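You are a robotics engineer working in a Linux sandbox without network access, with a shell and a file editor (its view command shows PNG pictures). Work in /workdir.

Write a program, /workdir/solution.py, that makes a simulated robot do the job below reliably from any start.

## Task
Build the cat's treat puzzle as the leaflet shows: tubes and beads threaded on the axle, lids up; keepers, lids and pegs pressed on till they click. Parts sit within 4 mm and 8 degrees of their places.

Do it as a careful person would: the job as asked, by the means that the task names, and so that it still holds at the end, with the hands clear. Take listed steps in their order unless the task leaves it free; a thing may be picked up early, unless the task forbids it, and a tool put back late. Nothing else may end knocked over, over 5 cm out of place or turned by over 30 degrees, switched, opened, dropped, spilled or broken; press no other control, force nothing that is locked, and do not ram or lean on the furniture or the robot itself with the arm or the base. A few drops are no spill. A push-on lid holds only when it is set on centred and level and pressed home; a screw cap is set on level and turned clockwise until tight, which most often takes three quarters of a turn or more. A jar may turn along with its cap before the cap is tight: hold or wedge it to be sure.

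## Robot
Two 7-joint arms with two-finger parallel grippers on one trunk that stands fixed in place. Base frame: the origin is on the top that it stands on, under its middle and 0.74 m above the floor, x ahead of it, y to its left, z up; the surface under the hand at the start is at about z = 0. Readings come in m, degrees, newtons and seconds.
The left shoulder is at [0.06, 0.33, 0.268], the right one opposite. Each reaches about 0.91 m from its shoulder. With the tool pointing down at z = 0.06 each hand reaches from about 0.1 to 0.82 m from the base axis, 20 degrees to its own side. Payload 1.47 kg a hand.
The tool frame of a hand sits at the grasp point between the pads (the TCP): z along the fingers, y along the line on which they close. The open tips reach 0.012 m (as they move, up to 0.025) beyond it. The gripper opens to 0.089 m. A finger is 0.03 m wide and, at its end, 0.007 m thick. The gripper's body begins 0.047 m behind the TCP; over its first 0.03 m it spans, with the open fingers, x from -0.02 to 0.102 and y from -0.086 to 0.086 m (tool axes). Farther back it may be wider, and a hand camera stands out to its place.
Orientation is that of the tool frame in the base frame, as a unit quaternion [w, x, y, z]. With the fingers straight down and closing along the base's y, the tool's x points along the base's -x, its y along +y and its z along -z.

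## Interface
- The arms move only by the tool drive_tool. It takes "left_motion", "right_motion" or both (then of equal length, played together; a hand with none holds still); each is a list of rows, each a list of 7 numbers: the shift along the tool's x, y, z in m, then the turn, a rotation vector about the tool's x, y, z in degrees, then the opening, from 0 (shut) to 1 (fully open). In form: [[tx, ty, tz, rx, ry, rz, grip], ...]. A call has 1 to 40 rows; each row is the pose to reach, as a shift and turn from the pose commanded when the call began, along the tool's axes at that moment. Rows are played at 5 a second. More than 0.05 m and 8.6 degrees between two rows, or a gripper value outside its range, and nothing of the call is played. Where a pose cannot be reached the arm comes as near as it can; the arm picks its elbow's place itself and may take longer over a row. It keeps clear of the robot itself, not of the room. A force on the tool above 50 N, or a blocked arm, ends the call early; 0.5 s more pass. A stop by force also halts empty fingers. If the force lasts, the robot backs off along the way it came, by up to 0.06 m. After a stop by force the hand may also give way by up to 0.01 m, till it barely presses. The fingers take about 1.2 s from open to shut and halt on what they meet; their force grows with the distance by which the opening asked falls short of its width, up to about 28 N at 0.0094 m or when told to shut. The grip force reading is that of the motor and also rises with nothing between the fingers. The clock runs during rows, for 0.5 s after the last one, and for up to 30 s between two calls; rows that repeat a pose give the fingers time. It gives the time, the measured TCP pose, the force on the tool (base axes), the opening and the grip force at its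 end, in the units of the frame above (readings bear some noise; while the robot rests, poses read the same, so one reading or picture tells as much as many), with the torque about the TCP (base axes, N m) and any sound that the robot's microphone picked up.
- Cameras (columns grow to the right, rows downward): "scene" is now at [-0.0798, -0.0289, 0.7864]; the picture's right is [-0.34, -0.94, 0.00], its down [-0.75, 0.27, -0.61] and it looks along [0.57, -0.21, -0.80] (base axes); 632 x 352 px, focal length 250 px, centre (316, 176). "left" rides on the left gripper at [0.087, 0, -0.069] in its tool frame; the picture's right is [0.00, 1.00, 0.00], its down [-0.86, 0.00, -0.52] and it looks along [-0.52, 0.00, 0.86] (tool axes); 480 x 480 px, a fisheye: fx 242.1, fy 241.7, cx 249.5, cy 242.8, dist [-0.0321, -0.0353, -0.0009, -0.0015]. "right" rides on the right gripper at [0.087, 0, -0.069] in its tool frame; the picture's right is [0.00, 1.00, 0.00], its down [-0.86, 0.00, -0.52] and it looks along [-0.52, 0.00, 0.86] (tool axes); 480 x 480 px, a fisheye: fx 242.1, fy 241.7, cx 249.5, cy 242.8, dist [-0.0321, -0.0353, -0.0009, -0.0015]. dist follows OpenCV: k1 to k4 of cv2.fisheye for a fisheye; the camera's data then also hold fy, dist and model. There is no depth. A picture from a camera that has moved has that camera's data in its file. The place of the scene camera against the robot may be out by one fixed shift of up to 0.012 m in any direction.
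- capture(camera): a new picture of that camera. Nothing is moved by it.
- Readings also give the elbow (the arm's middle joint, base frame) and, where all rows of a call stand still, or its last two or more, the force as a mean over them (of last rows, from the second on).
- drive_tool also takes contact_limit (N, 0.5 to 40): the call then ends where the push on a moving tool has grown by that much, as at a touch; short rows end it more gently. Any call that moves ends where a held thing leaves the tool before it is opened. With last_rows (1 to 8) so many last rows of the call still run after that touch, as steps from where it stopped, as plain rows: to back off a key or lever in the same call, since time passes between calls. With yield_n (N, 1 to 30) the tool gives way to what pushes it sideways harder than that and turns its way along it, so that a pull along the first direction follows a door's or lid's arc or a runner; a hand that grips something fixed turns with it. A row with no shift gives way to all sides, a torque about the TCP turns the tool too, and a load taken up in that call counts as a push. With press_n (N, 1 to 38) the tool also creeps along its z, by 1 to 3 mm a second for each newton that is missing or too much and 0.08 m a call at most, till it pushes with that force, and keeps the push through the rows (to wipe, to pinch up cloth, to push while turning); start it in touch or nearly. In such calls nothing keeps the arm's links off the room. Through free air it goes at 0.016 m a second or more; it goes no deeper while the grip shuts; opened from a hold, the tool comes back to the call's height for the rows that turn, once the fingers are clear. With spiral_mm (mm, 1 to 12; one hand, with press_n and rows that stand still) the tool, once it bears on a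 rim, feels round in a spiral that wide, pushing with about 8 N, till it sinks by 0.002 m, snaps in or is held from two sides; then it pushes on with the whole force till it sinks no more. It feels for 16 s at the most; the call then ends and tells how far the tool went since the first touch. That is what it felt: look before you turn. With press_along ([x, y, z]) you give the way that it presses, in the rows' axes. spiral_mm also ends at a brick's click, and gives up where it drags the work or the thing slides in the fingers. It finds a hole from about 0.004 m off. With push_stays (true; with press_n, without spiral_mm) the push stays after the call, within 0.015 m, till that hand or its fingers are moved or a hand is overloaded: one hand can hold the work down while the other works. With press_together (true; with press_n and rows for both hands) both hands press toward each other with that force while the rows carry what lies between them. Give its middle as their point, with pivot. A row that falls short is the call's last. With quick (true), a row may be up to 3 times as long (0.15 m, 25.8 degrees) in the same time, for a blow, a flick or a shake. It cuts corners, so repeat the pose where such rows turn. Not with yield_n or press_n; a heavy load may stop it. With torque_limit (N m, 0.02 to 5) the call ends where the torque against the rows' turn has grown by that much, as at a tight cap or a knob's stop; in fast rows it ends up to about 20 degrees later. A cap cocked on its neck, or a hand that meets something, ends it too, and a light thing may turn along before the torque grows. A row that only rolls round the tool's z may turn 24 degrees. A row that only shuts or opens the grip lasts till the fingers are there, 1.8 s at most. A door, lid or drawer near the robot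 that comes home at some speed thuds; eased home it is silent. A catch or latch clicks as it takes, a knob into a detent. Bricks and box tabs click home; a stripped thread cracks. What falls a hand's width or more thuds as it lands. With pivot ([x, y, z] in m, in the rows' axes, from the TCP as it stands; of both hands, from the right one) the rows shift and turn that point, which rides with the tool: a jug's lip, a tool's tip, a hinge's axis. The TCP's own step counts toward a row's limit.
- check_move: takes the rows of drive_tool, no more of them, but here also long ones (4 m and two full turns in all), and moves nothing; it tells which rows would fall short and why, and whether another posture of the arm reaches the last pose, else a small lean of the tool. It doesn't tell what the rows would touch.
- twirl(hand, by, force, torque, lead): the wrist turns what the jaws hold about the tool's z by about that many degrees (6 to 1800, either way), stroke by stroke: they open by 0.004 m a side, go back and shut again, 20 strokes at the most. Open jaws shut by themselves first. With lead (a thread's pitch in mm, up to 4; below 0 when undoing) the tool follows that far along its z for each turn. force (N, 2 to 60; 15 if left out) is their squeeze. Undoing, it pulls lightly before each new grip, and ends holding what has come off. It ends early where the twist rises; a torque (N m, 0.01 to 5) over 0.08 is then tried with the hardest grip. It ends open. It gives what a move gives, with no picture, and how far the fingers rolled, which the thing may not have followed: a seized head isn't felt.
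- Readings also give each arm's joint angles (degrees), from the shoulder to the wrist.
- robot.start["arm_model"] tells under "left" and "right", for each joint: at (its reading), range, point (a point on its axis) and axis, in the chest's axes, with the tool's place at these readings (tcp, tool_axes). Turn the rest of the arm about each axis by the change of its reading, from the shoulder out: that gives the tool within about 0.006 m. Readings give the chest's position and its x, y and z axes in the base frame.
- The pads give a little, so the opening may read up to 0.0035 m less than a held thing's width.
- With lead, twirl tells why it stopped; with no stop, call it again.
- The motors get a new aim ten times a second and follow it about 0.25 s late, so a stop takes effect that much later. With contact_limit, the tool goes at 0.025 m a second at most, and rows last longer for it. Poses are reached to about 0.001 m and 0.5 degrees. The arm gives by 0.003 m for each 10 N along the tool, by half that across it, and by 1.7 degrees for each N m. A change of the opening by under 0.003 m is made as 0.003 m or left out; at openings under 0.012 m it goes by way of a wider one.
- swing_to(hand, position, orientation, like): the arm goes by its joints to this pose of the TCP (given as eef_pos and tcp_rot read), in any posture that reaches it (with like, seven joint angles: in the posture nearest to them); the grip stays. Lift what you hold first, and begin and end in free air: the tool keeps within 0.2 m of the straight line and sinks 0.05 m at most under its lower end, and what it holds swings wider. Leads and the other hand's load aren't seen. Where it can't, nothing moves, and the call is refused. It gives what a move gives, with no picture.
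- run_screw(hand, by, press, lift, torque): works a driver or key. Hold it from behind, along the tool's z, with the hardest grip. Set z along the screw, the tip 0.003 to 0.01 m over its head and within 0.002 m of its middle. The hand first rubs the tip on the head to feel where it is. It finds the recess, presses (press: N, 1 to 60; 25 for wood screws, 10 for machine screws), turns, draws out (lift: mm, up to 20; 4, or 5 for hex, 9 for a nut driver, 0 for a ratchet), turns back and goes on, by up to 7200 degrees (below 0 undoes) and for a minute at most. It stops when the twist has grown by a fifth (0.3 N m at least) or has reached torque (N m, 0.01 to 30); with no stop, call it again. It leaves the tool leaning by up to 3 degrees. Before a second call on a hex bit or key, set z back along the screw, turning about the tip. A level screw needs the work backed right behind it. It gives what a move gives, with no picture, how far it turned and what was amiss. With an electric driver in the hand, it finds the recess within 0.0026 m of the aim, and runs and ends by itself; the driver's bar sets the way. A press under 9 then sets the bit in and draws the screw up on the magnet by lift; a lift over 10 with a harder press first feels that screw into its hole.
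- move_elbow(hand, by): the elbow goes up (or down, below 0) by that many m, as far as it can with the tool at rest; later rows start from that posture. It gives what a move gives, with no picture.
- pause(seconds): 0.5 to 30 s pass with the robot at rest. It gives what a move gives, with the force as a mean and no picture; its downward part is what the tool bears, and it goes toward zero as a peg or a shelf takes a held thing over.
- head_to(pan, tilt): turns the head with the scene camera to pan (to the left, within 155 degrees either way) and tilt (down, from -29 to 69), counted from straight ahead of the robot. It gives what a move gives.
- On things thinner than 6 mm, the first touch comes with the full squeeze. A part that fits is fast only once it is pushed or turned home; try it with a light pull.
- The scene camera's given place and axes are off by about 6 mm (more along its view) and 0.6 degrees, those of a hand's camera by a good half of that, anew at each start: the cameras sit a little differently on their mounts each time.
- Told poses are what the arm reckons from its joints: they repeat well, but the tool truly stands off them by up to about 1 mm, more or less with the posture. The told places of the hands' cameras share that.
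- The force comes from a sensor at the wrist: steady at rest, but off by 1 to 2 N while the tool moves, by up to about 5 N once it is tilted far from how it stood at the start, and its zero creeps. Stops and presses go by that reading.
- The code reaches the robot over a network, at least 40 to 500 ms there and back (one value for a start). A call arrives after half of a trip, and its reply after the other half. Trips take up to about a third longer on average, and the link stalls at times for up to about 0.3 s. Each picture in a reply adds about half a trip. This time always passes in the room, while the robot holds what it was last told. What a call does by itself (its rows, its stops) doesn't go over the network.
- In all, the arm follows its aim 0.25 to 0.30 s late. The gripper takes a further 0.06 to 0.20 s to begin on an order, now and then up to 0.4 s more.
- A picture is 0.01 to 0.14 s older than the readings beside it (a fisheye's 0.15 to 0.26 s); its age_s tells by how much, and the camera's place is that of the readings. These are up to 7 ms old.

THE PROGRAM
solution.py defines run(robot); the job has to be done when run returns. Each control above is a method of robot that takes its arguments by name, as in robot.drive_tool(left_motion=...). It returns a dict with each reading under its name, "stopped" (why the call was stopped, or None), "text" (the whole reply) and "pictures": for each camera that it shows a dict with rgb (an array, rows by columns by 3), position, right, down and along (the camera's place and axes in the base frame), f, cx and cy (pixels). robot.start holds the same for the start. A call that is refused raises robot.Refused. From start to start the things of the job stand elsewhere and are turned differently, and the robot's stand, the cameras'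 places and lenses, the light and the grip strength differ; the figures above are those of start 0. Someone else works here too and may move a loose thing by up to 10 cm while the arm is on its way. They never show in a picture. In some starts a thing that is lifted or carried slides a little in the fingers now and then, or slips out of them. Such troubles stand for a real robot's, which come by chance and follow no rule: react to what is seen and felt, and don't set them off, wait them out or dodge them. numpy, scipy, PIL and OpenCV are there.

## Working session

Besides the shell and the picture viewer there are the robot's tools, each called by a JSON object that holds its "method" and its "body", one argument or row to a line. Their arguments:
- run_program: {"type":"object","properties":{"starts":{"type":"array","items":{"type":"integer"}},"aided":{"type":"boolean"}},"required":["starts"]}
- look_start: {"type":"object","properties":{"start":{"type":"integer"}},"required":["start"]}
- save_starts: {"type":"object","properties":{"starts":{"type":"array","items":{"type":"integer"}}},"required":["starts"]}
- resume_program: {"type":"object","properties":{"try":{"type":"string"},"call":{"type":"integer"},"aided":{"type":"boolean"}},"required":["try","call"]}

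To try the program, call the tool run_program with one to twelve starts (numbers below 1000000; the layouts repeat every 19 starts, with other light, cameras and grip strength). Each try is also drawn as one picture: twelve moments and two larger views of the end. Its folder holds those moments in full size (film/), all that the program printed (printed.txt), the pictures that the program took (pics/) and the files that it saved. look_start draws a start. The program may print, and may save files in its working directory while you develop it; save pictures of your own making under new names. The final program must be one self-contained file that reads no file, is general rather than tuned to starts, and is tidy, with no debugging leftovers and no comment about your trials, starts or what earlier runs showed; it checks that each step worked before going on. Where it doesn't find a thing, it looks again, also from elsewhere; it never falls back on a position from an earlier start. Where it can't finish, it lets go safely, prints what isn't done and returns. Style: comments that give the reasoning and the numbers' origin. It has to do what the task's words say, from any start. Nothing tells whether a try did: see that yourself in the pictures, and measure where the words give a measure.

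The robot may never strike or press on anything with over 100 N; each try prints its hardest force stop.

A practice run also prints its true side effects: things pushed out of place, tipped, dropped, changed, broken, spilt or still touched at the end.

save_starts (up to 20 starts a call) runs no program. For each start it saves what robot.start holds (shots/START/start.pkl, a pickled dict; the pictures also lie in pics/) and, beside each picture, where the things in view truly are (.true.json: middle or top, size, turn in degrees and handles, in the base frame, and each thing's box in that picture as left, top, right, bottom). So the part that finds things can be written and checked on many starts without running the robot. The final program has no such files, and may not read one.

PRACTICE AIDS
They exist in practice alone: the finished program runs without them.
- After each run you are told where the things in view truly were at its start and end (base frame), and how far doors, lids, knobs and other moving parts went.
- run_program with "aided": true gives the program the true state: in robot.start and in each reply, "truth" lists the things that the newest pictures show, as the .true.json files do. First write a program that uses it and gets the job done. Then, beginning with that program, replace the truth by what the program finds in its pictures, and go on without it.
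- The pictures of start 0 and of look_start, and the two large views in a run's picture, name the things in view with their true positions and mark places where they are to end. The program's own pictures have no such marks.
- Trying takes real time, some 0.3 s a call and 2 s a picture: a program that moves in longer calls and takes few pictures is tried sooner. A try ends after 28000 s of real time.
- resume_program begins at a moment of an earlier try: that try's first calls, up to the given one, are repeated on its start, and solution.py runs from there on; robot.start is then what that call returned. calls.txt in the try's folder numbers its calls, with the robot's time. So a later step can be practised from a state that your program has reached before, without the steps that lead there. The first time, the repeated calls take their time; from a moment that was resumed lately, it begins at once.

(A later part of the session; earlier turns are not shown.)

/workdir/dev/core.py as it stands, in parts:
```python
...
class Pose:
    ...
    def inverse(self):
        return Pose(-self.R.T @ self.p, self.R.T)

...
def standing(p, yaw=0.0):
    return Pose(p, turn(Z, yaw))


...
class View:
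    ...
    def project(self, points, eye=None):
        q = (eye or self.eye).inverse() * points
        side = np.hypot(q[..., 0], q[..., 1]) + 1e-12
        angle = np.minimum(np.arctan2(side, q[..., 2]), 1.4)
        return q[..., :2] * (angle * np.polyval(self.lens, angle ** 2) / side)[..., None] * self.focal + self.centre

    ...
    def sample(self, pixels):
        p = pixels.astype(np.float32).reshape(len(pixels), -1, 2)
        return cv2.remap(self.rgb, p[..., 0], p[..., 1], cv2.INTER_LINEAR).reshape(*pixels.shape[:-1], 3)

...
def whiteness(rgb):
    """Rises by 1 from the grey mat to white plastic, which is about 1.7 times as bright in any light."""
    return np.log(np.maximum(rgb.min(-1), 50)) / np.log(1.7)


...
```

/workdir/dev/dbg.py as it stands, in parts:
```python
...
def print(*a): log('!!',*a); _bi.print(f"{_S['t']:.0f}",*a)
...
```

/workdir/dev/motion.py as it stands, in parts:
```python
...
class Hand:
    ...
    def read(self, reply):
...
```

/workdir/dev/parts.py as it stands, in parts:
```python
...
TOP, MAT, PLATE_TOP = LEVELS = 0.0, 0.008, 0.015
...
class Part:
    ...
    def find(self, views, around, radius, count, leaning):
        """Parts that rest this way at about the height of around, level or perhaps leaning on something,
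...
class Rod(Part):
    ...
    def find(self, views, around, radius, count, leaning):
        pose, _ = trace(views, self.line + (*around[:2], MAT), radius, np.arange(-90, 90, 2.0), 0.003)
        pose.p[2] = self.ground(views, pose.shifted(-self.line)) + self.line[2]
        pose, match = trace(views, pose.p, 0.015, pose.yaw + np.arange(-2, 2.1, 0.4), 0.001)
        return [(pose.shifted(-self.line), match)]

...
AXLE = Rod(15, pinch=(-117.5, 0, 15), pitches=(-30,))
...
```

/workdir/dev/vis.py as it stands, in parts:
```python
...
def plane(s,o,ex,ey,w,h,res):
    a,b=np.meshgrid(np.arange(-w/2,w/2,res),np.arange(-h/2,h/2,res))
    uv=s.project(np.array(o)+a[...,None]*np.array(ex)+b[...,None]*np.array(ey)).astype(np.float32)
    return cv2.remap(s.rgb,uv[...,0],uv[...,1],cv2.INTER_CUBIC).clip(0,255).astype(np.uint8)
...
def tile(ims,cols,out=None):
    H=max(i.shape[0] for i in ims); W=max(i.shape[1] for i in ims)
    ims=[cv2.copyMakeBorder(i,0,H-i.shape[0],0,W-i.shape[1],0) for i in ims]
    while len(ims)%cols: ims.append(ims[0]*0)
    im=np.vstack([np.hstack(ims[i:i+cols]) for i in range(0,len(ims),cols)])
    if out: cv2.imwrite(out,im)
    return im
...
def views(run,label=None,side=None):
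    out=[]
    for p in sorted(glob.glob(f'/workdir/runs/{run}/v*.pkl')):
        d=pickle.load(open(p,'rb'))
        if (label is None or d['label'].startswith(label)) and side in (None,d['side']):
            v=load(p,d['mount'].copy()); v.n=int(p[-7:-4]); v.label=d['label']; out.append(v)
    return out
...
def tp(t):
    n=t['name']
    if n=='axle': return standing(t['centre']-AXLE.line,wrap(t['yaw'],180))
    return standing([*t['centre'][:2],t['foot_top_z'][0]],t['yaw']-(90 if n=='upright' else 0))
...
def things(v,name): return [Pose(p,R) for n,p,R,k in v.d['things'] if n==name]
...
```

```bash
cd /workdir/dev; sed -n 471,944p job.py
```

```text
            thing.taken_from = self.free_spot(hand)
            self.set_down(hand, thing.taken_from)
            if not thing.part.righted:
                self.make_sure(thing)
        raise Mishap(f"the {thing.part.name} doesn't stay on its foot")

    def take(self, hand, thing, towards, pitches=None):
        self.stand_up(thing)
        self.take_by(hand, thing, thing.holds(towards, pitches))

    def check_load(self, hand, view):
        """A load may slide down in the fingers; believe it where that fits the picture clearly better.
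        A tall one that fits nowhere hangs askew, perhaps as low as can be, and has to be stood on level ground."""
        load, overlap = hand.load, hand.overlap()
        frame = standing(hand.pose.p, heading(hand.pose))
        fits = [refine(load.part.patches, [view], load.pose.shifted(-drop * Z), (0.3, 0.3, 0.5, 0, 0.5, 0), frame, (3, 2))
                for drop in np.arange(0, max(overlap, 0.001), 0.002)]
        pose, match = likeliest(fits)
        if match < max(0.3, 0.1 + 1.1 * fits[0][1]):
            pose, match = load.pose, fits[0][1]
        askew = match < 0.3 and overlap > 0.035
        load.pose = load.pose.shifted((0.008 - overlap) * Z) if askew else pose
        hand.in_hand = hand.pose.inverse() * load.pose
        if askew:
            load.taken_from = self.free_spot(hand)
            raise Mishap(f"the {load.part.name} hangs askew in the fingers")

    def holding(self, hand, pose):
        """The hand's pose that puts its load at pose."""
        return pose * hand.in_hand.inverse()

    def let_go(self, hand, spare=0.018):
        width, rise, hand.load = hand.load.part.width, hand.overlap() + 0.03, None
        hand.grip(width + spare)
        hand.move(hand.pose.shifted(rise * Z), step=0.02)

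    def set_down(self, hand, pose):
        """By feel, since the load may hang higher or lower in the fingers than it is taken to."""
        self.travel(hand, self.holding(hand, pose).shifted(0.04 * Z))
        hand.touch(self.holding(hand, pose).shifted(-0.05 * Z))
        hand.load.pose = Pose([*hand.load.pose.p[:2], pose.p[2]], pose.R)
        self.let_go(hand)

    def free_spot(self, hand, *takers):
        """The nearest place with 15 mm of room for the load, for the hand that sets it down,
        and for the takers: (hand, hold) pairs that are to pick it up there."""
        thing, users = hand.load, [(hand, hand.in_hand.inverse()), *takers]
        points, width = self.clutter(hand, thing), thing.part.width
        best = -np.inf, thing.taken_from
        for spot in sorted(self.spots, key=lambda spot: np.linalg.norm(spot - thing.pose.p)):
            poses = [standing(spot, yaw) for yaw in range(0, 360, 20)]
            for pose in sorted(poses, key=lambda pose: sum(abs(user.roll(pose * hold)) ** 2 for user, hold in users)):
                room = self.clearance(thing.part.solids, [pose, pose.shifted(0.04 * Z)], points)
                for user, hold in users:
                    if room > best[0]:
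                        room = min(room, self.room(user, pose * hold, width + 0.018, width, points))
                if room > 0.015:
                    return pose
                best = max(best, (room, pose), key=lambda option: option[0])
        return best[1]

    # ------------------------------------------------------------ fitting parts to the base

    def carry_over(self, seat, gap):
        """Bring the right hand's load to gap above its seat, wherever the base is by then."""
        hand = self.right
        for _ in range(4):
            self.travel(hand, self.holding(hand, self.base.pose * seat).shifted((gap + 0.03) * Z))
            view = self.look(hand)
            self.check_load(hand, view)
            if self.check_base(hand, view) < 0.005:
                return
        raise Mishap("the base's place stays in doubt")

    def above(self, seat):
        return self.right.load.pose.p[2] - (self.base.pose * seat).p[2]

    def lower(self, seat, gap, snug):
        """Put the load into its seat, whose rim is gap higher. It is in once it gets within snug,
        which in a deep seat allows for a slide in the fingers that doesn't show."""
        hand = self.right
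        self.carry_over(seat, gap)
        for offset in FEEL[:7]:
            aim = self.holding(hand, self.base.pose * seat).shifted(np.r_[offset * 0.0018, 0])
            # The arm overshoots by half a millimetre the way it goes, so the last stages all go straight down.
            hand.move(aim.shifted((gap + 0.02) * Z), step=0.01)
            hand.touch(aim.shifted(-0.006 * Z), step=0.0025)
            if self.above(seat) > snug:
                self.check_load(hand, self.look(hand))
            if snug < self.above(seat) < gap - 0.004:
                self.press(9, self.above(seat))
            if self.above(seat) < snug:
                return
            hand.move(hand.pose.shifted((gap + 0.004 - self.above(seat)) * Z), step=0.005)
        raise Mishap(f"the {hand.load.part.name} doesn't go in")

    def press(self, force, depth):
        """Push down until a click, at most with this force and this far."""
        hand = self.right
        start, idle = hand.pose, hand.force
        inward = unit((hand.shoulder - start.p) * (1, 1, 0))
        for _ in range(18):
            push, sunk = hand.force - idle, start.p[2] - hand.pose.p[2]
            if hand.clicked or push[2] > force or sunk > depth or hand.reply["stopped"] and push[2] > 15:
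                break
            # Under load the arm gives outwards by 0.4 of what it gives upwards; what is left is steered out.
            astray = 0.6 * (start.p - hand.pose.p) + 0.12 * MM * push
            lean = Rotation.from_matrix(start.R @ hand.pose.R.T).as_rotvec(degrees=True)
            shift = astray * (1, 1, 0) + 0.0022 * (0.35 * inward * (push[2] > 2) - Z)
            hand.steer(Pose(hand.aim.p + shift, turn(lean, 0.6) @ hand.aim.R))
        hand.steer(hand.pose)

    def click_home(self, thing, seat, gap, snug):
        """Set the load on its seat and press it till it clicks: in the grip as far as friction holds, then with
        shut fingers. One that doesn't click sits askew, and is taken off again."""
        hand = self.right
        self.lower(seat, gap, snug)
        self.press(37, self.above(seat) + 0.001)
        self.settle(thing, seat)
        if not hand.clicked:
            hand.grip(0)
            top = tool(thing.pose.p + (thing.part.height + fingertips(0)[0, 2]) * Z, heading(hand.pose))
            hand.move(top.shifted((snug + 0.012) * Z), step=0.01)
            hand.touch(top.shifted(-0.002 * Z), step=0.002)
            self.press(42, snug + 0.003)
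            hand.move(top.shifted(0.04 * Z), step=0.02)
        if not hand.clicked:
            try:
                self.pick(hand, thing, thing.holds(heading(hand.pose), (0,)))
            finally:
                thing.seat = None
            raise Mishap(f"the {thing.part.name} didn't click")

    def settle(self, thing, seat):
        thing.seat, thing.pose = seat, self.base.pose * seat
        self.let_go(self.right, spare=0.014)

    def confirm(self, thing):
        view = self.look(self.right)
        self.check_base(self.right, view)
        pose, match = thing.part.check(view, thing.pose)
        if match < 0.4 or np.linalg.norm(pose.p - thing.pose.p) > 0.004:
            thing.seat, thing.known = None, False
            raise Mishap(f"the {thing.part.name} doesn't sit in its place")

    def pocket_side(self, thing):
        """+1 if the upright's pocket opens towards its y. From above, the pocket is at least
        a third darker than its back wall; where neither side is, the upright stands on its head."""
        pose = self.right.nearest(looking(thing.pose.p + UPRIGHT.height * Z, 0.16, wrap(thing.pose.yaw, 180)))
        view = self.look(self.right, pose)
        pose, match = UPRIGHT.check(view, thing.pose)
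        thing.known = match > 0.55
        if not thing.known:
            raise Mishap("the upright is not where it seemed to be")
        thing.pose = pose
        line = np.array([(x, y, 128) for x in range(-3, 4) for y in np.arange(4.5, 8, 0.5)]) * MM
        shade = [darkness(view.sample(view.project(pose * (line * (1, side, 1))))).mean() for side in (1, -1)]
        if abs(shade[0] - shade[1]) < 0.2:
            thing.part, thing.pose = UPENDED[UPRIGHT], standing(pose.p, pose.yaw + 90)
            raise Mishap("the upright stands on its head")
        return 1 if shade[0] > shade[1] else -1

    def fit_upright(self):
        thing = max(self.loose(UPRIGHT), key=lambda thing: thing.home.p[0])
        self.stand_up(thing)
        thing.pose = standing(thing.pose.p, wrap(thing.pose.yaw, 180))
        # It goes in with its y along the base's x, so one with the pocket towards y belongs at the base's -x end.
        end = -self.pocket_side(thing)
        if any(other.part is UPRIGHT and other.seat and other.seat.p[0] * end > 0 for other in self.kit):
            end, thing.pose = -end, standing(thing.pose.p, thing.pose.yaw + 180)
        self.take_by(self.right, thing, [UPRIGHT.hold(0, pitch) for pitch in UPRIGHT.pitches])
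        seat = standing(SOCKET * (end, 1, 1), -90)
        self.lower(seat, 0.026, 0.01)
        self.settle(thing, seat)
        self.confirm(thing)

    def fit_keeper(self, end):
        thing = self.loose(KEEPER)[0]
        self.take(self.right, thing, 90)
        self.click_home(thing, standing(SOCKET * (end, 1, 0) + 0.1363 * Z), 0.007, 0.004)

    def fit_lid(self, part):
        thing = min(self.loose(LID), key=lambda thing: np.linalg.norm(thing.pose.p - self.right.shoulder))
        self.take(self.right, thing, 90, pitches=(0,))
        self.click_home(thing, self.train.seat.shifted((self.tube_places[part], 0, 0.0814)), 0.007, 0.004)

    def fit_peg(self, stud):
        thing = self.loose(PEG)[0]
        self.take(self.right, thing, 0)
        self.click_home(thing, standing(stud, -90), 0.01, 0.0085)

    def fit_cup(self):
        thing = self.loose(CUP)[0]
        self.take(self.right, thing, 0)
        seat = standing(RING, -90)
        self.lower(seat, 0.007, 0.003)
        self.settle(thing, seat)
        self.confirm(thing)

    # ------------------------------------------------------------ threading

    def axle_tip(self):
        return self.axle.pose * AXLE_TIP

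    def sight_axle(self):
        """From either side of the bench's line, measure the last part on the axle, and the axle itself,
        which can only slide and swivel in the left hand's grip."""
        if not self.left.load:
            raise Mishap("the left hand has lost the axle")
        tip = self.axle_tip()
        views = [self.look(self.right, looking(tip * (-0.04, side, 0), 0.19, self.bench.yaw)) for side in (0.03, -0.07)]
        for thing in self.threaded[-1:]:
            # A bead hangs on the axle and rides along with it, so it is looked for further on as well.
            pose, match = likeliest(refine(thing.part.patches, views, thing.pose.shifted(slid * tip.R[:, 0]),
                                           (4, 4, 0, 0, 0, 6), reaches=(9, 4, 2)) for slid in (0, -0.016, -0.033, 0.016))
            if match < 0.35:
                raise Mishap(f"the {thing.part.name} is not to be seen on the axle")
            thing.pose, thing.known = pose, True
        pose, match = refine(AXLE.patches, views, self.axle.pose, (4, 0.5, 0.3, 0, 0.6, 1),
                             Pose(self.left.pose.p, tip.R), reaches=(12, 6, 3, 2))
        if match < 0.5:
            raise Mishap("the axle's tip is not to be seen")
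        self.axle.pose, self.left.in_hand = pose, self.left.pose.inverse() * pose
        return views

    def cradle_axle(self):
        """Only from its cradles can the axle be taken by its very end, so one that lies elsewhere is laid back first."""
        axle = self.axle
        if not axle.known:
            self.survey(self.left, axle.pose.p, [axle])
        ends = axle.home.inverse() * axle.pose * np.array([(-0.07, 0, 0), (0.07, 0, 0)])
        if abs(ends[:, 1]).max() > 0.004 or abs(ends[:, 0].mean()) > 0.03:
            axle.part = STRAY_AXLE
            self.pick(self.left, axle, axle.holds(0))
            self.set_down(self.left, axle.home.shifted(AXLE.line - STRAY_AXLE.line))
        axle.part, axle.pose = AXLE, standing([*axle.pose.p[:2], MAT], axle.pose.yaw)

    def present_axle(self):
        """The left hand holds the axle by its last 24 mm, just above the tubes' bores. Its tip starts 2 mm higher,
        since it droops in the grip until it rests in the first tube."""
        left, line = self.left, self.bench * Pose(HUB + 0.0026 * Z, turn(Y, 0.5)) * AXLE_TIP.inverse()
        if not left.load:
            self.cradle_axle()
            self.pick(left, self.axle, self.axle.holds(0))
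            left.move(left.pose.shifted(0.03 * Z), step=0.008)
        self.travel(left, self.holding(left, line))
        self.sight_axle()
        left.move(self.holding(left, line), step=0.003)

    def thread(self, free):
        """Push the right hand's load on until free of the axle shows behind it."""
        hand, thing, tip = self.right, self.right.load, self.axle_tip()
        bore, length = BORES[thing.part]
        way, rise = tip.R[:, 0], tip.R[2, 0]

        def at(depth, offset=(0, 0)):
            """The hand's pose with the load's front this far on."""
            middle = tip * (depth - length / 2, *offset)
            middle[2] = max(tip.p[2] + offset[1] + rise * max(depth - length / 2, 0), bore.p[2] + 0.0003)
            return self.holding(hand, standing(middle, tip.yaw) * bore.inverse())
        self.travel(hand, at(-0.018))
        self.check_load(hand, self.look(hand))
        hand.move(at(-0.011), step=0.003)
        hand.move(at(-0.004), step=0.003)
        idle = hand.force
        # Pressing and sliding at once would drag the tip along, so each try is a straight peck.
        for offset in FEEL * 0.0018:
            hand.steer(at(-0.003, offset))
            for depth in (0.002, 0.0045, 0.007):
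                hand.steer(at(depth, offset))
                blocked = (idle - hand.force) @ way > 3
                if blocked:
                    hand.steer(at(-0.003, offset))
                    break
            if not blocked:
                break
        else:
            raise Mishap(f"the {thing.part.name} doesn't go on the axle")
        jams = 0
        for depth in np.linspace(0.007, length + free, int((length + free) / 0.008) + 1)[1:]:
            push = tip.R.T @ (hand.force - idle)
            offset = offset + 0.25 * MM * push[1:]
            # Sliding takes 6 N at most. A part that is held askew jams, but squares itself once the fingers let it.
            if push[0] < -8:
                jams += 1
                hand.steer(hand.pose)
                hand.grip(thing.part.width + 0.004)
                hand.grip(0)
            if jams > 3:
                hand.steer(at(-0.018, offset))
                raise Mishap(f"the {thing.part.name} jams on the axle")
            hand.steer(at(depth, offset))
        hand.steer(hand.pose)
        self.let_go(hand, spare=0.012)
        self.threaded.append(thing)
        # It has shoved the others along.
        front = -np.inf
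        for ahead in self.threaded[::-1]:
            bore, length = BORES[ahead.part]
            back = (tip.inverse() * (ahead.pose * bore.p))[0] - length / 2
            ahead.pose = ahead.pose.shifted(max(0, front - back) * self.bench.R[:, 0])
            front = max(front, back) + length
        if thing.part in TUBES:
            thing.pose = standing([*thing.pose.p[:2], TOP], tip.yaw)

    def thread_tube(self, part, free):
        """The tube is first stood on the bench, in line with the axle and 22 mm short of its tip."""
        thing, ready = self.loose(part)[0], self.bench * Pose((-0.05, 0, 0))
        self.stand_up(thing)
        if np.linalg.norm(thing.pose.p - ready.p) > 0.012 or abs(wrap(thing.pose.yaw - ready.yaw, 180)) > 15:
            hand = self.right if self.left.load else self.left
            self.take(hand, thing, ready.yaw, (0, -15, -30, -40))
            self.set_down(hand, ready)
        if not self.threaded:
            self.present_axle()
        views = self.sight_axle()
        pose, match = likeliest(refine(part.patches, views, standing(thing.pose.p, thing.pose.yaw + by), (4, 4, 0, 0, 0, 8))
                                for by in (0, -10, 10))
        if match > 0.7:
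            thing.pose = pose
        self.pick(self.right, thing, thing.holds(ready.yaw, (-20,))[:1])
        self.right.move(self.right.pose.shifted(0.002 * Z))
        self.thread(free)

    def thread_bead(self):
        """Taken with the hand leaning by 45 degrees one way and held leaning the other way, its bore lies level."""
        thing = self.loose(BEAD)[0]
        self.sight_axle()
        self.find_again(thing)
        self.take(self.right, thing, self.bench.yaw - (180 if thing.part is BEAD else 0))
        self.thread(0.026)

    def advance_axle(self):
        """Push the axle 33 mm further through its parts, to make room for the last tube."""
        self.bench = self.bench * Pose((-0.033, 0, 0))
        self.left.move(self.left.pose.shifted(-0.033 * self.bench.R[:, 0]), step=0.003)

    def centre_axle(self):
        """The parts take 206 of the axle's 235 mm. The right hand holds them back while the left one
        shifts its grip and pushes the axle on until 14.5 mm stand out at either end."""
        left, last, along = self.left, self.threaded[-1], self.bench.R[:, 0]

        def lacking():
            return 0.0145 + 0.028 - (self.axle_tip().inverse() * last.pose.p)[0]
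        self.pick(self.right, last, last.holds(self.bench.yaw, (-20,))[:1])
        by, left.load = lacking(), None
        left.grip(0.02)
        left.move(left.pose.shifted(max(by, 0) * along), step=0.004)
        left.grip(0)
        left.load, left.in_hand = self.axle, left.pose.inverse() * self.axle.pose
        left.move(left.pose.shifted(-by * along), step=0.003)
        self.let_go(self.right, spare=0.012)
        self.sight_axle()
        if abs(lacking()) > 0.002:
            raise Mishap("the axle doesn't stand out evenly")

    def free_axle(self):
        """From here on the axle and its parts count as one."""
        left, away = self.left, 0.015 * self.bench.R[:, 0]
        self.train.pose = self.train.home = standing([*self.axle.pose.p[:2], TOP], self.axle_tip().yaw)
        self.train.known = True
        for thing in self.threaded + [self.axle]:
            thing.known = False
        left.load = None
        left.grip(0.03)
        left.move(left.pose.shifted(away), left.pose.shifted(away + 0.1 * Z), step=0.02)

    def hang_axle(self):
        seat = Pose(SOCKET[1] * Y + (AXLE_HEIGHT - 0.0005) * Z - HUB)
        self.take(self.right, self.train, self.bench.yaw)
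        # The tubes hang 64 mm below the axle, so the base is first checked while they are still above the uprights.
        self.carry_over(seat, 0.07)
        self.lower(seat, 0.024, 0.01)
        self.settle(self.train, seat)
        self.confirm(self.train)

    def space_tubes(self):
        """Measure where the tubes hang, and slide the one that is furthest from its place until all are within 2 mm."""
        hand, train = self.right, self.train
        for _ in range(5):
            view = self.look(hand, looking(train.pose * (HUB - 0.03 * Y), 0.2, self.base.pose.yaw - 90))
            self.check_base(hand, view)
            for (part, place), patch in zip(TUBES.items(), TRAIN.patches):
                pose, match = refine([patch], [view], train.pose, (4, 0.5, 0.5, 3, 0, 0), train.pose * Pose(HUB))
                if match < 0.4:
                    raise Mishap(f"the {part.name} is not to be seen on the axle")
                self.tube_places[part] = 0.075 * place + (train.pose.inverse() * (pose * HUB))[0]
            part = max(TUBES, key=lambda part: abs(TUBES[part] * TUBE_PITCH - self.tube_places[part]))
            by = TUBES[part] * TUBE_PITCH - self.tube_places[part]
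            if abs(by) < 0.002:
                return
            thing = Thing(part, train.pose * Pose(self.tube_places[part] * X))
            grasp, hand.opening = tool(thing.pose.p + 0.075 * Z, self.base.pose.yaw), 0.058
            self.travel(hand, grasp.shifted(0.06 * Z))
            self.close_on(hand, thing, grasp)
            hand.steer(hand.aim.shifted(by * self.base.pose.R[:, 0]))
            self.let_go(hand)
        raise Mishap("the tubes don't stay in their places")

    # ------------------------------------------------------------ the leaflet's steps

    def put_back(self, hand):
        """Take the hand clear of what it was doing. What it has to set down for that is looked at afresh."""
        thing = hand.load
        if thing is self.axle and self.threaded:
            # Pushed on until its middle lies between the tubes, it stays balanced on them.
            middle = np.mean([tube.pose.p for tube in self.threaded if tube.part in TUBES], 0)
            hand.move(hand.pose.shifted(self.bench.R[:, 0] * ((middle - thing.pose.p) @ self.bench.R[:, 0])), step=0.004)
            return self.free_axle()
        if thing in self.threaded:
            return self.let_go(hand, spare=0.012)
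        if hand.pose.p[2] < 0.22:
            hand.follow([hand.pose.shifted(0.05 * Z)], step=0.01)
        if thing:
            self.set_down(hand, thing.taken_from)
            thing.known = False

    def retire(self):
        for hand in self.right, self.left:
            self.put_back(hand)
            self.travel(hand, hand.rest)

    def attempt(self, step, *args):
        """Whether the step worked within ten goes. Each starts with empty hands, but for the axle being threaded."""
        for again in range(10):
            try:
                for hand in (self.right, self.left) if again else ():
                    if not (hand.load and hand.load.part is AXLE):
                        self.put_back(hand)
                step(*args)
                return True
            except (Mishap, self.right.robot.Refused) as mishap:
                print(f"{step.__name__}: {mishap}")
        return False

    def set_out(self, hand, around, things):
        if not hand.mount.any():
            self.calibrate(hand)
        self.survey(hand, around, things)

    def steps(self):
        """The work in the leaflet's order. The axle is threaded from the purple end, so that orange ends up at its tip."""
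        return [("finding the parts on the right", self.set_out, self.right, RIGHT_SIDE, self.kit[:len(RIGHT_KIT)]),
                ("finding the parts on the left", self.set_out, self.left, LEFT_SIDE, self.kit[len(RIGHT_KIT):-1]),
                ("finding room to thread", self.lay_out_bench),
                ("first upright", self.fit_upright),
                ("second upright", self.fit_upright),
                ("purple tube", self.thread_tube, PURPLE, 0.045),
                ("first bead", self.thread_bead),
                ("green tube", self.thread_tube, GREEN, 0.045),
                ("second bead", self.thread_bead),
                ("pushing the axle on", self.advance_axle),
                ("orange tube", self.thread_tube, ORANGE, 0.003),
                ("centring the axle", self.centre_axle),
                ("letting go of the axle", self.free_axle),
                ("hanging the axle", self.hang_axle),
                ("spacing the tubes", self.space_tubes),
                ("first keeper", self.fit_keeper, -1),
                ("second keeper", self.fit_keeper, 1),
                *((f"lid on the {part.name}", self.fit_lid, part) for part in (ORANGE, GREEN, PURPLE)),
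                *((f"peg {number}", self.fit_peg, stud) for number, stud in enumerate(STUDS, 1)),
                ("cup", self.fit_cup)]


def run(robot):
    job = Job(robot)
    for hand in job.left, job.right:
        job.attempt(hand.swing, hand.rest)
    steps = job.steps()
    while steps and job.attempt(*steps[0][1:]):
        steps.pop(0)
    if not job.attempt(job.retire):
        print("The hands are not clear.")
    print("Not done: " + ", ".join(step[0] for step in steps) if steps else "The puzzle is built.")
```

```bash
cd /workdir/dev; cat vis.py; cat t51.py; cat t78.py; cat t79.py; ls ../runs | tail -40; cat lg; cat sm.sh; cat rs.sh; cat mk.sh
```

```text
import pickle,time,glob,json
exec(open('/workdir/dev/core.py').read()); exec(open('/workdir/dev/parts.py').read()); exec(open('/workdir/dev/motion.py').read())
np.set_printoptions(precision=4,suppress=True,linewidth=170)
def load(p,cal=None):
    d=pickle.load(open(p,'rb')); v=View(d['pic'],Pose(d['state']['p'],d['state']['R']),np.zeros(6) if cal is None else cal); v.state=d.get('state'); v.truth=d.get('truth'); v.d=d
    if v.state: v.hand=Pose(v.state['p'],v.state['R']); v.screens=[(hand_shape(v.state["w"]),v.hand,[OPEN_FINGERS])]
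    return v
def plane(s,o,ex,ey,w,h,res):
    a,b=np.meshgrid(np.arange(-w/2,w/2,res),np.arange(-h/2,h/2,res))
    uv=s.project(np.array(o)+a[...,None]*np.array(ex)+b[...,None]*np.array(ey)).astype(np.float32)
    return cv2.remap(s.rgb,uv[...,0],uv[...,1],cv2.INTER_CUBIC).clip(0,255).astype(np.uint8)
def grid(im,w,h,res,step=0.005):
    im=im[:,:,::-1].copy(); o=im.copy()
    for k in range(-int(w/2/step),int(w/2/step)+1):
        x=int(round((k*step+w/2)/res)); cv2.line(o,(x,0),(x,im.shape[0]),(255,255,0) if k else (0,0,255),1)
        if k%2==0:
            for q in(im,o): cv2.putText(q,str(int(round(k*step*1000))),(x+2,12),0,0.4,(0,0,255),1)
    for k in range(-int(h/2/step),int(h/2/step)+1):
        y=int(round((k*step+h/2)/res)); cv2.line(o,(0,y),(im.shape[1],y),(255,255,0) if k else (0,0,255),1)
        if k%2==0:
            for q in(im,o): cv2.putText(q,str(int(round(k*step*1000))),(2,y-2),0,0.4,(0,0,255),1)
    return cv2.addWeighted(im,0.7,o,0.3,0)
def tile(ims,cols,out=None):
    H=max(i.shape[0] for i in ims); W=max(i.shape[1] for i in ims)
    ims=[cv2.copyMakeBorder(i,0,H-i.shape[0],0,W-i.shape[1],0) for i in ims]
    while len(ims)%cols: ims.append(ims[0]*0)
    im=np.vstack([np.hstack(ims[i:i+cols]) for i in range(0,len(ims),cols)])
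    if out: cv2.imwrite(out,im)
    return im
def overlay(v,items,size=600,edges=3,margin=12,label='',full=False):
    px=np.vstack([p.outline(v,q)[1] for p,q in items]+[np.zeros((0,2))])
    if len(px)==0 or full: px=np.array([[0,0],[479,479]]); margin=0
    lo,hi=px.min(0)-margin,px.max(0)+margin; c=(lo+hi)/2; s=size/max(hi-lo)
    M=np.array([[s,0,size/2-s*c[0]],[0,s,size/2-s*c[1]]])
    im=cv2.warpAffine(v.rgb,M,(size,size),flags=cv2.INTER_CUBIC).clip(0,255).astype(np.uint8)[:,:,::-1].copy()
    T=lambda u:tuple(np.round((u*s+M[:,2])*8).astype(int))
    for p,q in items:
        for u in p.outline(v,q)[1]: cv2.circle(im,T(u),10,(255,0,255),-1,cv2.LINE_AA,3)
        if edges:
            for u in p.edges(v,q,edges)[1]: cv2.circle(im,T(u),8,(0,255,0),-1,cv2.LINE_AA,3)
    cv2.putText(im,label,(5,18),0,0.5,(0,255,255),2)
    return im
def views(run,label=None,side=None):
    out=[]
    for p in sorted(glob.glob(f'/workdir/runs/{run}/v*.pkl')):
        d=pickle.load(open(p,'rb'))
        if (label is None or d['label'].startswith(label)) and side in (None,d['side']):
            v=load(p,d['mount'].copy()); v.n=int(p[-7:-4]); v.label=d['label']; out.append(v)
    return out
def true(v,name): return [standing([*t['centre'][:2],t['foot_top_z'][0]],t['yaw']) for t in v.truth if name in t['name']]

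def tp(t):
    n=t['name']
    if n=='axle': return standing(t['centre']-AXLE.line,wrap(t['yaw'],180))
    return standing([*t['centre'][:2],t['foot_top_z'][0]],t['yaw']-(90 if n=='upright' else 0))
KEY={'upright':'upright','keeper':'axle keeper','lid':'tube lid','peg':'maze peg','bead':'spacer bead','cup':'paw cup','axle':'axle','base':'cat puzzle base','green tube':'green treat tube','orange tube':'orange treat tube','purple tube':'purple treat tube'}
def err(truth,part,pose):
    T=[tp(t) for t in truth if t['name']==KEY[part.name]]
    if not T: return None
    t=min(T,key=lambda t:np.linalg.norm(t.p-pose.p))
    return np.r_[(pose.p-t.p)*1000,wrap(pose.yaw-t.yaw,180) if part.period else 0].round(1)
def recal(run,side='right'):
    V=views(run,None,side); C=[v for v in V if v.label=='calibrate'][-5:]
    base=Pose(*C[-1].d['things'][0][1:3]); mount=np.zeros(6)
    for v in V: v.mount=mount
    def arrange(u):
        mount[:]=u[:6]*np.repeat([0.004,0.007],3)
        pose=base.nudged(np.r_[u[6:9]*(0.01,0.01,0.001),0,0,u[9]*0.05])
        return [(BASE.patches[0],v,pose) for v in C]+[(OPEN_FINGERS,v,v.hand) for v in C]
    arrange(fit(arrange,10,(14,8,4,2))[0]); return V
PARTS={p.name+('#%d'%i if i else ''):p for k in [BASE,UPRIGHT,KEEPER,LID,PEG,BEAD,CUP,ORANGE,GREEN,PURPLE,AXLE,TRAIN] for i,p in enumerate(k.attitudes)}; PARTS['upright#9']=UPENDED[UPRIGHT]; PARTS['keeper#9']=PARTS['keeper#3']=UPENDED[KEEPER]
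def things(v,name): return [Pose(p,R) for n,p,R,k in v.d['things'] if n==name]
def screens(v):
    v.screens=v.screens[:1]+[(PARTS[n].solids,Pose(p,R),PARTS[n].patches) for n,p,R,k in v.d['things'][1:] if k and n in PARTS and np.linalg.norm((p-v.eye.p)[:2])<0.25]
exec(open('vis.py').read())
import sys
run=sys.argv[1]; ns=[int(a) for a in sys.argv[2:]]
V={v.n:v for v in views(run)}
ims=[]
for n in ns:
    im=V[n].rgb.astype(np.uint8)[:,:,::-1].copy(); cv2.putText(im,f'{n} {V[n].label[:30]}',(5,18),0,0.5,(0,255,255),2); ims.append(im)
tile(ims,min(len(ims),3 if len(ims) in(5,6) else 4),'/workdir/v/a.png')
exec(open('vis.py').read())
import re,collections
# all check_load pictures: match at no slide, best match, its drop, true drop
rows=[]
for d in sorted(glob.glob('/workdir/runs/0[23][0-9]_start*')):
    run=d.split('/')[-1]
    if run<'022' or not glob.glob(d+'/v*.pkl'): continue
    log=open(d+'/log.txt').read()
    for m in re.finditer(r'pic (\d+) [lr] [^\n]*\n(?:[^\n]*truth [a-z][^\n]*\n)*[^\n]*load (upright|\w+ tube|threaded axle|peg|cup) slid',log):
        p=f'{d}/v{int(m[1]):03d}.pkl'; D=pickle.load(open(p,'rb')); v=load(p,D['mount'].copy()); part=PARTS[m[2]]
        P=min(things(v,m[2]),key=lambda q:np.linalg.norm(q.p-v.hand.p))
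        v.screens=v.screens[:1]+[(PARTS[n].solids,Pose(q,R),PARTS[n].patches) for n,q,R,k in D['things'][1:] if k and n in PARTS and np.linalg.norm((q-v.eye.p)[:2])<0.25]
        T=[t for t in v.truth if t['name']==KEY.get(m[2],'green treat tube')]
        if not T: continue
        c=P*(0,0,part.height/2); t=min(T,key=lambda t:np.linalg.norm(t['centre']-c)); true_drop=(c[2]-t['centre'][2])*1000
        overlap=(P*part.skin)[:,2].max()-(v.hand*fingertips(part.width))[:,2].min(); frame=standing(v.hand.p,heading(v.hand))
        drops=np.arange(0,max(overlap,0.001),0.002)
        fits=[refine(part.patches,[v],P.shifted(-k*Z),(0.3,0.3,0.5,0,0.5,0),frame,(3,2))[1] for k in drops]
        rows.append((run,int(m[1]),m[2],true_drop,t['tilt'],fits))
pickle.dump(rows,open('loads.pkl','wb'))
exec(open('vis.py').read())
import sys
ims=[]
for a in sys.argv[1:]:
    run,n,drop=a.split(':'); v=[v for v in views(run) if v.n==int(n)][0]
    P=min(things(v,'upright'),key=lambda q:np.linalg.norm(q.p-v.hand.p)).shifted(-float(drop)*MM*Z)
    ims.append(overlay(v,[(UPRIGHT.patches[0],P)],size=480,margin=45,label=a))
tile(ims,4,'/workdir/v/a.png')
021_start25
022_start11
022_start19
022_start20
022_start21
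022_start22
022_start25
023_start16
023_start19
023_start22
023_start25
024_start19
024_start22
024_start24
024_start25
025_start16
025_start19
025_start20
025_start26
026_start16
027_start27
027_start28
027_start29
027_start30
027_start31
027_start32
028_start28
029_start28
030_start28
031_start28
032_start28
033_start28
034_start28
035_start28
036_start33
036_start34
036_start35
036_start36
036_start37
036_start38
#!/usr/bin/env python3
# lg RUN c1 c2 [regex] [maxlines] [width]
import sys,re
a=sys.argv; run,c1,c2=a[1],int(a[2]),int(a[3]); rx=re.compile(a[4] if len(a)>4 else '.'); mx=int(a[5]) if len(a)>5 else 40; w=int(a[6]) if len(a)>6 else 130
n=0
for l in open(f'/workdir/runs/{run}/log.txt'):
    m=re.match(r'\s*\d+ c(\d+) (.*)',l)
    if m and c1<=int(m[1])<=c2 and rx.search(m[2]):
        n+=1
        if n<=mx: print(('c'+m[1]+' '+re.sub(r'\s+',' ',m[2]).replace('[ ','[').replace('the force on the tool changed by as','touch').replace('stopped in row','row').strip())[:w])
if n>mx: print('...',n-mx,'more')
#!/bin/bash
# sm.sh RUN : mishaps per start
for d in ../runs/$1_start*; do echo "== $d"; grep -E '!!|STOP.*(thud|left the|50 N|blocked|carry<)|HEARD.*thud' $d/log.txt | cut -c1-${2:-150}; done
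#!/bin/bash
# rs.sh RUN STEP [more extra lines]
cd /workdir/dev; f=$(ls ../runs/$1/ck$2_c*.pkl); python - "$f" > extra.py <<'P'
import pickle,sys,json
d=pickle.load(open(sys.argv[1],'rb'))
print('RESUME=',repr(json.loads(json.dumps(d,default=lambda o:o.tolist()))))
P
[ -n "$3" ] && echo "$3" >> extra.py; ./mk.sh extra.py; echo $f
#!/bin/bash
# mk.sh [extra files]: dev build
cd /workdir/dev; cat core.py parts.py motion.py job.py dbg.py "$@" > ../solution.py; python -m py_compile ../solution.py && python -m pyflakes ../solution.py 2>/dev/null | head; wc -l ../solution.py
```

```bash
cd /workdir/dev; ./lg 036_start37 0 200 'rod|pic.*(axle|survey)|!!|STEP|find axle' 50 200
```

```text
c0 STEP 1 swing
c1 STEP 2 swing
c2 STEP 3 set_out right
c32 pic 7 r overlook<sweep<survey<set_out
c35 pic 8 r overlook<sweep<survey<set_out
c38 pic 9 r overlook<sweep<survey<set_out
c41 pic 10 r overlook<sweep<survey<set_out
c41 STEP 4 set_out left
c71 pic 17 l overlook<sweep<survey<set_out
c74 pic 18 l overlook<sweep<survey<set_out
c74 STEP 5 lay_out_bench
c77 STEP 6 fit_upright
c97 STEP 7 fit_upright
c116 STEP 8 thread_tube purple tube
c129 pick left axle w 10 room -9.0 heading -6 lean 30 tips z 9.5 snags 0 [-116.9 12.3 30.5]
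c134 pic 29 l pick<present_axle<thread_tube
c134 rod m 0.89 true z [0.018, 0.028] vs truth [37. -3.3 0. 0. ]
c137 pic 30 l pick<present_axle<thread_tube
c137 rod m 0.93 true z [0.018, 0.028] vs truth [25.2 -2. 0. -0.2]
c140 pic 31 l pick<present_axle<thread_tube
c140 rod m 0.96 true z [0.018, 0.028] vs truth [13.4 -0.7 0. -0.2]
c140 !! thread_tube: the axle is not where it seemed to be, or out of reach
c144 pic 32 l overlook<sweep<survey<cradle_axle<present_axle<thread_tube
c147 pic 33 l overlook<sweep<survey<cradle_axle<present_axle<thread_tube
c147 find axle 0.93 t0 z8 true z [0.018, 0.028] [4.5 1.2 0. 0. ]
c147 find axle#1 0.63 t0 z8 [109.3 -263.1 -10. -88. ]
c147 pick left axle#1 w 10 room -7.4 heading -6 lean 30 tips z 9.5 snags 0 [0. 0. 30.5]
c151 pic 34 l pick<cradle_axle<present_axle<thread_tube
c151 rod m 0.90 true z [0.018, 0.028] vs truth [16.3 -0.7 0. 0. ]
c154 pic 35 l pick<cradle_axle<present_axle<thread_tube
c154 rod m 0.85 true z [0.018, 0.028] vs truth [28.1 -2. 0. -0.2]
c158 pic 36 l pick<cradle_axle<present_axle<thread_tube
c158 rod m 0.90 true z [0.018, 0.028] vs truth [16.2 -1.6 0. 0.5]
c158 !! thread_tube: the axle is not where it seemed to be, or out of reach
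c162 pic 37 l overlook<sweep<survey<cradle_axle<present_axle<thread_tube
c165 pic 38 l overlook<sweep<survey<cradle_axle<present_axle<thread_tube
c165 find axle 0.94 t0 z8 true z [0.018, 0.028] [5.5 1.6 0. 0. ]
c165 find axle#1 0.63 t0 z8 [109.1 -263.7 -10. -88. ]
c165 pick left axle#1 w 10 room -7.9 heading -6 lean 30 tips z 9.5 snags 0 [0. 0. 30.5]
c169 pic 39 l pick<cradle_axle<present_axle<thread_tube
c169 rod m 0.89 true z [0.018, 0.028] vs truth [17.1 -1.1 0. -0.2]
c173 pic 40 l pick<cradle_axle<present_axle<thread_tube
c173 rod m 0.93 true z [0.018, 0.028] vs truth [5.2 -0.7 0. 0.5]
c177 pic 41 l pick<cradle_axle<present_axle<thread_tube
c177 rod m 0.89 true z [0.018, 0.028] vs truth [17.1 -1.3 0. -0.2]
c177 !! thread_tube: the axle is not where it seemed to be, or out of reach
c181 pic 42 l overlook<sweep<survey<cradle_axle<present_axle<thread_tube
c184 pic 43 l overlook<sweep<survey<cradle_axle<present_axle<thread_tube
c184 find axle 0.94 t0 z8 true z [0.018, 0.028] [4.3 1.2 0. -0.4]
c184 find axle#1 0.63 t0 z8 [109.1 -263.3 -10. -88. ]
... 9 more
```

```bash
cd /workdir/dev; cat > t80.py <<'E'
exec(open('vis.py').read())
import sys
ims=[]
for a in sys.argv[1:]:
    run,n=a.split(':'); v=[v for v in views(run) if v.n==int(n)][0]
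    t=[t for t in v.truth if t['name']=='axle'][0]; P=tp(t)
    im=plane(v,P*AXLE.line,P.R[:,0],-P.R[:,1],0.40,0.05,0.0004)[:,:,::-1].copy()
    for x in (-0.1175,0.1175): cv2.line(im,(int((x+0.2)/0.0004),0),(int((x+0.2)/0.0004),15),(0,0,255),1)
    cv2.putText(im,a,(5,18),0,0.5,(0,255,255),1); ims.append(im)
tile(ims,1,'/workdir/v/a.png')
E
python t80.py 036_start37:17 036_start37:18 036_start37:32 036_start37:29 036_start37:31 027_start28:17 027_start28:18 036_start33:17; ./lg 027_start28 0 100 'pic.*survey'
```

```text
c28 pic 7 r overlook<sweep<survey<set_out
c31 pic 8 r overlook<sweep<survey<set_out
c34 pic 9 r overlook<sweep<survey<set_out
c37 pic 10 r overlook<sweep<survey<set_out
c40 pic 11 r overlook<sweep<survey<set_out
c43 pic 12 r overlook<sweep<survey<set_out
c71 pic 19 l overlook<sweep<survey<set_out
c74 pic 20 l overlook<sweep<survey<set_out
```

View /workdir/v/a.png

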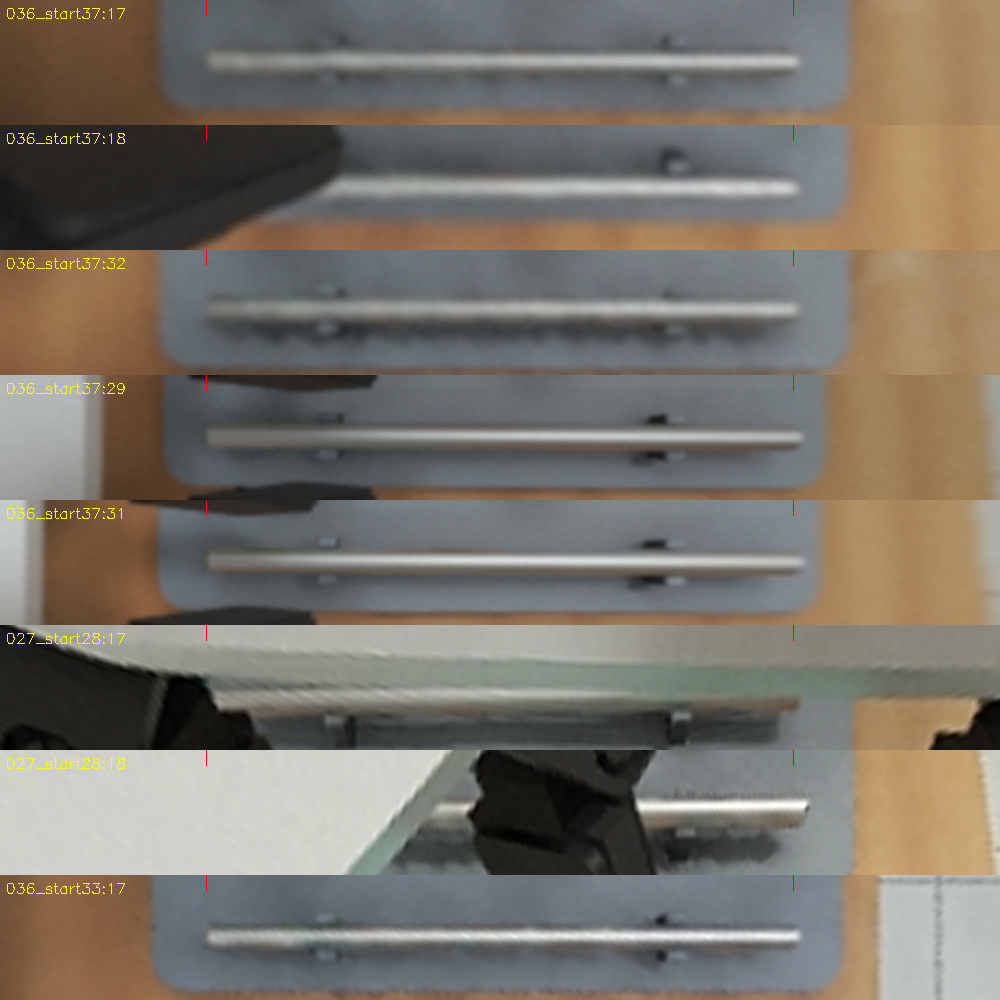

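```bash
cd /workdir/dev; cat > t81.py <<'E'
exec(open('vis.py').read())
import sys
from multiprocessing import Pool
old=trace
def new(views, around, radius, yaws, cell):
    length, flank = int(0.235 / cell) | 1, round(0.0075 / cell)
    along = np.arange(-round(radius / cell) - length // 2 - flank, round(radius / cell) + length // 2 + flank + 1) * cell
    across = np.arange(-round(radius / cell) - flank, round(radius / cell) + flank + 1) * cell
    level = np.stack(np.broadcast_arrays(along, across[:, None], 0.0), -1)
    weights = np.r_[-np.ones(flank), np.ones(length), np.zeros(flank)] / length
    best = None, -np.inf
    for yaw in yaws:
        places = standing(around, yaw) * level
        ridges = []
        for view in views:
            bright = cv2.blur(whiteness(view.sample(view.project(places))), (3, int(0.004 / cell) | 1))
            ridges.append(np.tanh(np.maximum(bright[flank:-flank] - np.maximum(bright[2 * flank:], bright[:-2 * flank]), 0) / 0.35))
        ridge = 0.75 * np.min(ridges, 0) + 0.25 * np.max(ridges, 0)
        half = len(weights) // 2
        score = cv2.filter2D(ridge, -1, weights[None])[:, half:-half]
        i, j = np.unravel_index(score.argmax(), score.shape)
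        if score[i, j] > best[1]:
            best = standing(places[i + flank, j + half], yaw), score[i, j]
    return best
def one(run):
    global trace
    V=views(run,None,'left'); out=[]
    S=[v for v in V if 'survey<set_out' in v.label][:2]; P=[v for v in V if v.label.startswith('pick<present')][:1]
    for name,f in (('old',old),('new',new)):
        trace=f; r=name
        if len(S)==2:
            T=[t for v in S for t in (v.truth or []) if t['name']=='axle']
            if T:
                t=tp(T[0]); (q,m),=AXLE.find(S,np.array([0.55,0.13,MAT]),0.24,1,False); r+=f' survey {((t.inverse()*q.p)*1000)[:2].round(1)} {m:.2f}'
        for v in P:
            T=[t for t in v.truth or [] if t['name']=='axle']
            if T:
                t=tp(T[0]); g=things(v,'axle')[0]
                q,m=f([v],g.p+AXLE.line,0.012 if f is old else 0.03,g.yaw+np.arange(-2,2.1,0.25),0.0007); r+=f' pick {((t.inverse()*(q.p-AXLE.line))*1000)[:2].round(1)} {m:.2f}'
        out.append(r)
    return run+' '+' | '.join(out)
runs=[d.split('/')[-1] for d in sorted(glob.glob('/workdir/runs/0[0-3][0-9]_start*')) if glob.glob(d+'/ck04*')]
runs=[r for r in runs if r>='014']
with Pool(8) as p:
    for r in p.imap(one,runs):
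        if 'survey' in r or 'pick' in r: print(r)
E
nproc; OMP_NUM_THREADS=1 timeout 550 python t81.py 2>&1 | cut -c1-170
```

```text
2
020_start11 old survey [ 0.8 -1.2] 0.97 pick [3.6 0.2] 0.99 | new survey [-1.2 -1.3] 0.97 pick [0.8 0.2] 0.99
021_start11 old survey [ 1.8 -1.2] 0.97 pick [3.9 0.2] 0.99 | new survey [-0.2 -1.3] 0.98 pick [0.4 0.2] 0.99
021_start16 old survey [ 3.  -0.9] 0.99 pick [3.  0.5] 0.99 | new survey [ 1.  -0.9] 0.99 pick [-0.5  0.5] 0.99
021_start19 old survey [0.8 0.2] 0.97 pick [5.  0.2] 0.99 | new survey [-0.2  0.2] 0.98 pick [0.8 0.2] 0.98
021_start25 old survey [ 2.3 -0.3] 0.97 pick [4.4 0.4] 0.99 | new survey [ 0.3 -0.3] 0.97 pick [0.9 0.4] 0.99
022_start11 old survey [ 1.8 -1.2] 0.98 pick [3.9 0.2] 0.99 | new survey [-0.2 -1.3] 0.98 pick [0.4 0.2] 0.99
022_start19 old survey [0.8 0.2] 0.98 pick [5.7 0.9] 0.99 | new survey [-0.2  0.2] 0.98 pick [0.8 0.9] 0.99
022_start20 old survey [ 2.3 -0.9] 0.97 pick [3.6 1.2] 0.99 | new survey [ 0.3 -0.9] 0.97 pick [0.1 1.2] 0.99
022_start21 old survey [2.1 1.1] 0.93 pick [5.6 1.8] 0.98 | new survey [0.1 1.2] 0.94 pick [1.4 1.1] 0.98
022_start22 old survey [0.2 0.3] 0.96 pick [1.6 1.1] 0.99 | new survey [-0.8  0.3] 0.96 pick [0.2 1. ] 0.98
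022_start25 old survey [ 1.3 -0.3] 0.96 | new survey [ 0.3 -0.3] 0.96
023_start16 old survey [ 2.  -0.9] 0.99 pick [ 1.3 -0.2] 0.99 | new survey [-0.  -0.9] 0.98 pick [ 0.6 -0.2] 0.99
023_start19 old survey [0.8 0.2] 0.97 pick [5.  0.9] 0.99 | new survey [-1.2  0.2] 0.98 pick [0.8 0.9] 0.99
023_start22 old survey [ 1.3 -0.6] 0.96 pick [1.9 0.8] 0.99 | new survey [-0.7 -0.7] 0.96 pick [0.5 0.8] 0.98
023_start25 old survey [ 1.3 -0.3] 0.96 pick [4.8 0.4] 0.99 | new survey [ 0.3 -0.3] 0.97 pick [1.3 0.4] 0.99
024_start19 old survey [0.8 0.2] 0.97 | new survey [-1.2  0.1] 0.97
024_start22 old survey [0.2 0.3] 0.96 pick [2.3 1.1] 0.99 | new survey [-0.8  0.3] 0.96 pick [0.2 1. ] 0.98
024_start24 old survey [ 5.1 -0.3] 0.93 pick [5.1 0.4] 0.96 | new survey [ 2.1 -0.3] 0.93 pick [0.9 0.4] 0.96
024_start25 old survey [ 1.3 -0.3] 0.96 pick [4.1 0.4] 0.99 | new survey [ 0.3 -0.3] 0.96 pick [0.6 0.4] 0.99
025_start16 old survey [ 2.  -0.9] 0.98 pick [ 2.  -0.2] 0.99 | new survey [-0.  -0.9] 0.99 pick [-0.1 -0.2] 0.99
025_start19 old survey [ 1.2 -0.4] 0.98 pick [4. 1.] 0.99 | new survey [-0.8 -0.3] 0.98 pick [0.5 1. ] 0.99
025_start20 old survey [1.3 0.1] 0.98 pick [3.3 0.8] 0.99 | new survey [0.3 0.1] 0.98 pick [0.5 0.8] 0.99
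025_start26 old survey [0.9 0.2] 0.98 pick [3.7 0.9] 0.99 | new survey [-0.1  0.2] 0.98 pick [-0.5  0.9] 0.98
027_start27 old survey [ 0. -1.] 0.98 pick [3.5 0.4] 0.99 | new survey [-1. -1.] 0.98 pick [0.7 0.4] 0.99
027_start28 old survey [29.8 -0.7] 0.89 pick [17.9 -0.1] 0.95 | new survey [ 1.8 -0.6] 0.89 pick [-0.3  0.4] 0.99
027_start29 old survey [1. 0.] 0.99 pick [2.4 0.7] 1.00 | new survey [-1. -0.] 0.99 pick [-0.4  0.7] 0.99
027_start30 old survey [ 0.8 -0.1] 0.94 pick [3.6 0.7] 0.97 | new survey [-0.2 -0.3] 0.95 pick [0.8 0.6] 0.97
027_start31 old survey [ 0.7 -1.2] 0.98 pick [2.8 0.9] 0.99 | new survey [-1.3 -1.2] 0.98 pick [-0.   0.9] 0.99
027_start32 old survey [ 2. -1.] 0.98 pick [2.  0.4] 0.99 | new survey [-1. -1.] 0.98 pick [0.6 0.4] 0.99
036_start33 old survey [2. 0.] 0.99 pick [4.8 0.7] 0.99 | new survey [0. 0.] 0.99 pick [0.6 0.7] 0.99
036_start34 old survey [1.5 0.5] 0.97 pick [4.3 1.2] 0.98 | new survey [0.5 0.4] 0.97 pick [1.5 1.2] 0.98
036_start35 old survey [1.  0.1] 0.97 pick [4.5 0.1] 0.98 | new survey [-0.   0.1] 0.97 pick [0.3 0.1] 0.98
036_start36 old survey [ 0.9 -0.9] 0.98 pick [ 3.  -0.2] 0.99 | new survey [-1.1 -0.9] 0.98 pick [ 0.2 -0.2] 0.99
036_start37 old survey [49.1  0.6] 0.83 pick [37.2  0.6] 0.89 | new survey [3.1 0.6] 0.83 pick [19.   0.7] 0.90
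036_start38 old survey [0.8 0.2] 0.96 pick [5.  0.9] 0.99 | new survey [-0.2  0.2] 0.96 pick [0.8 0.9] 0.99
```

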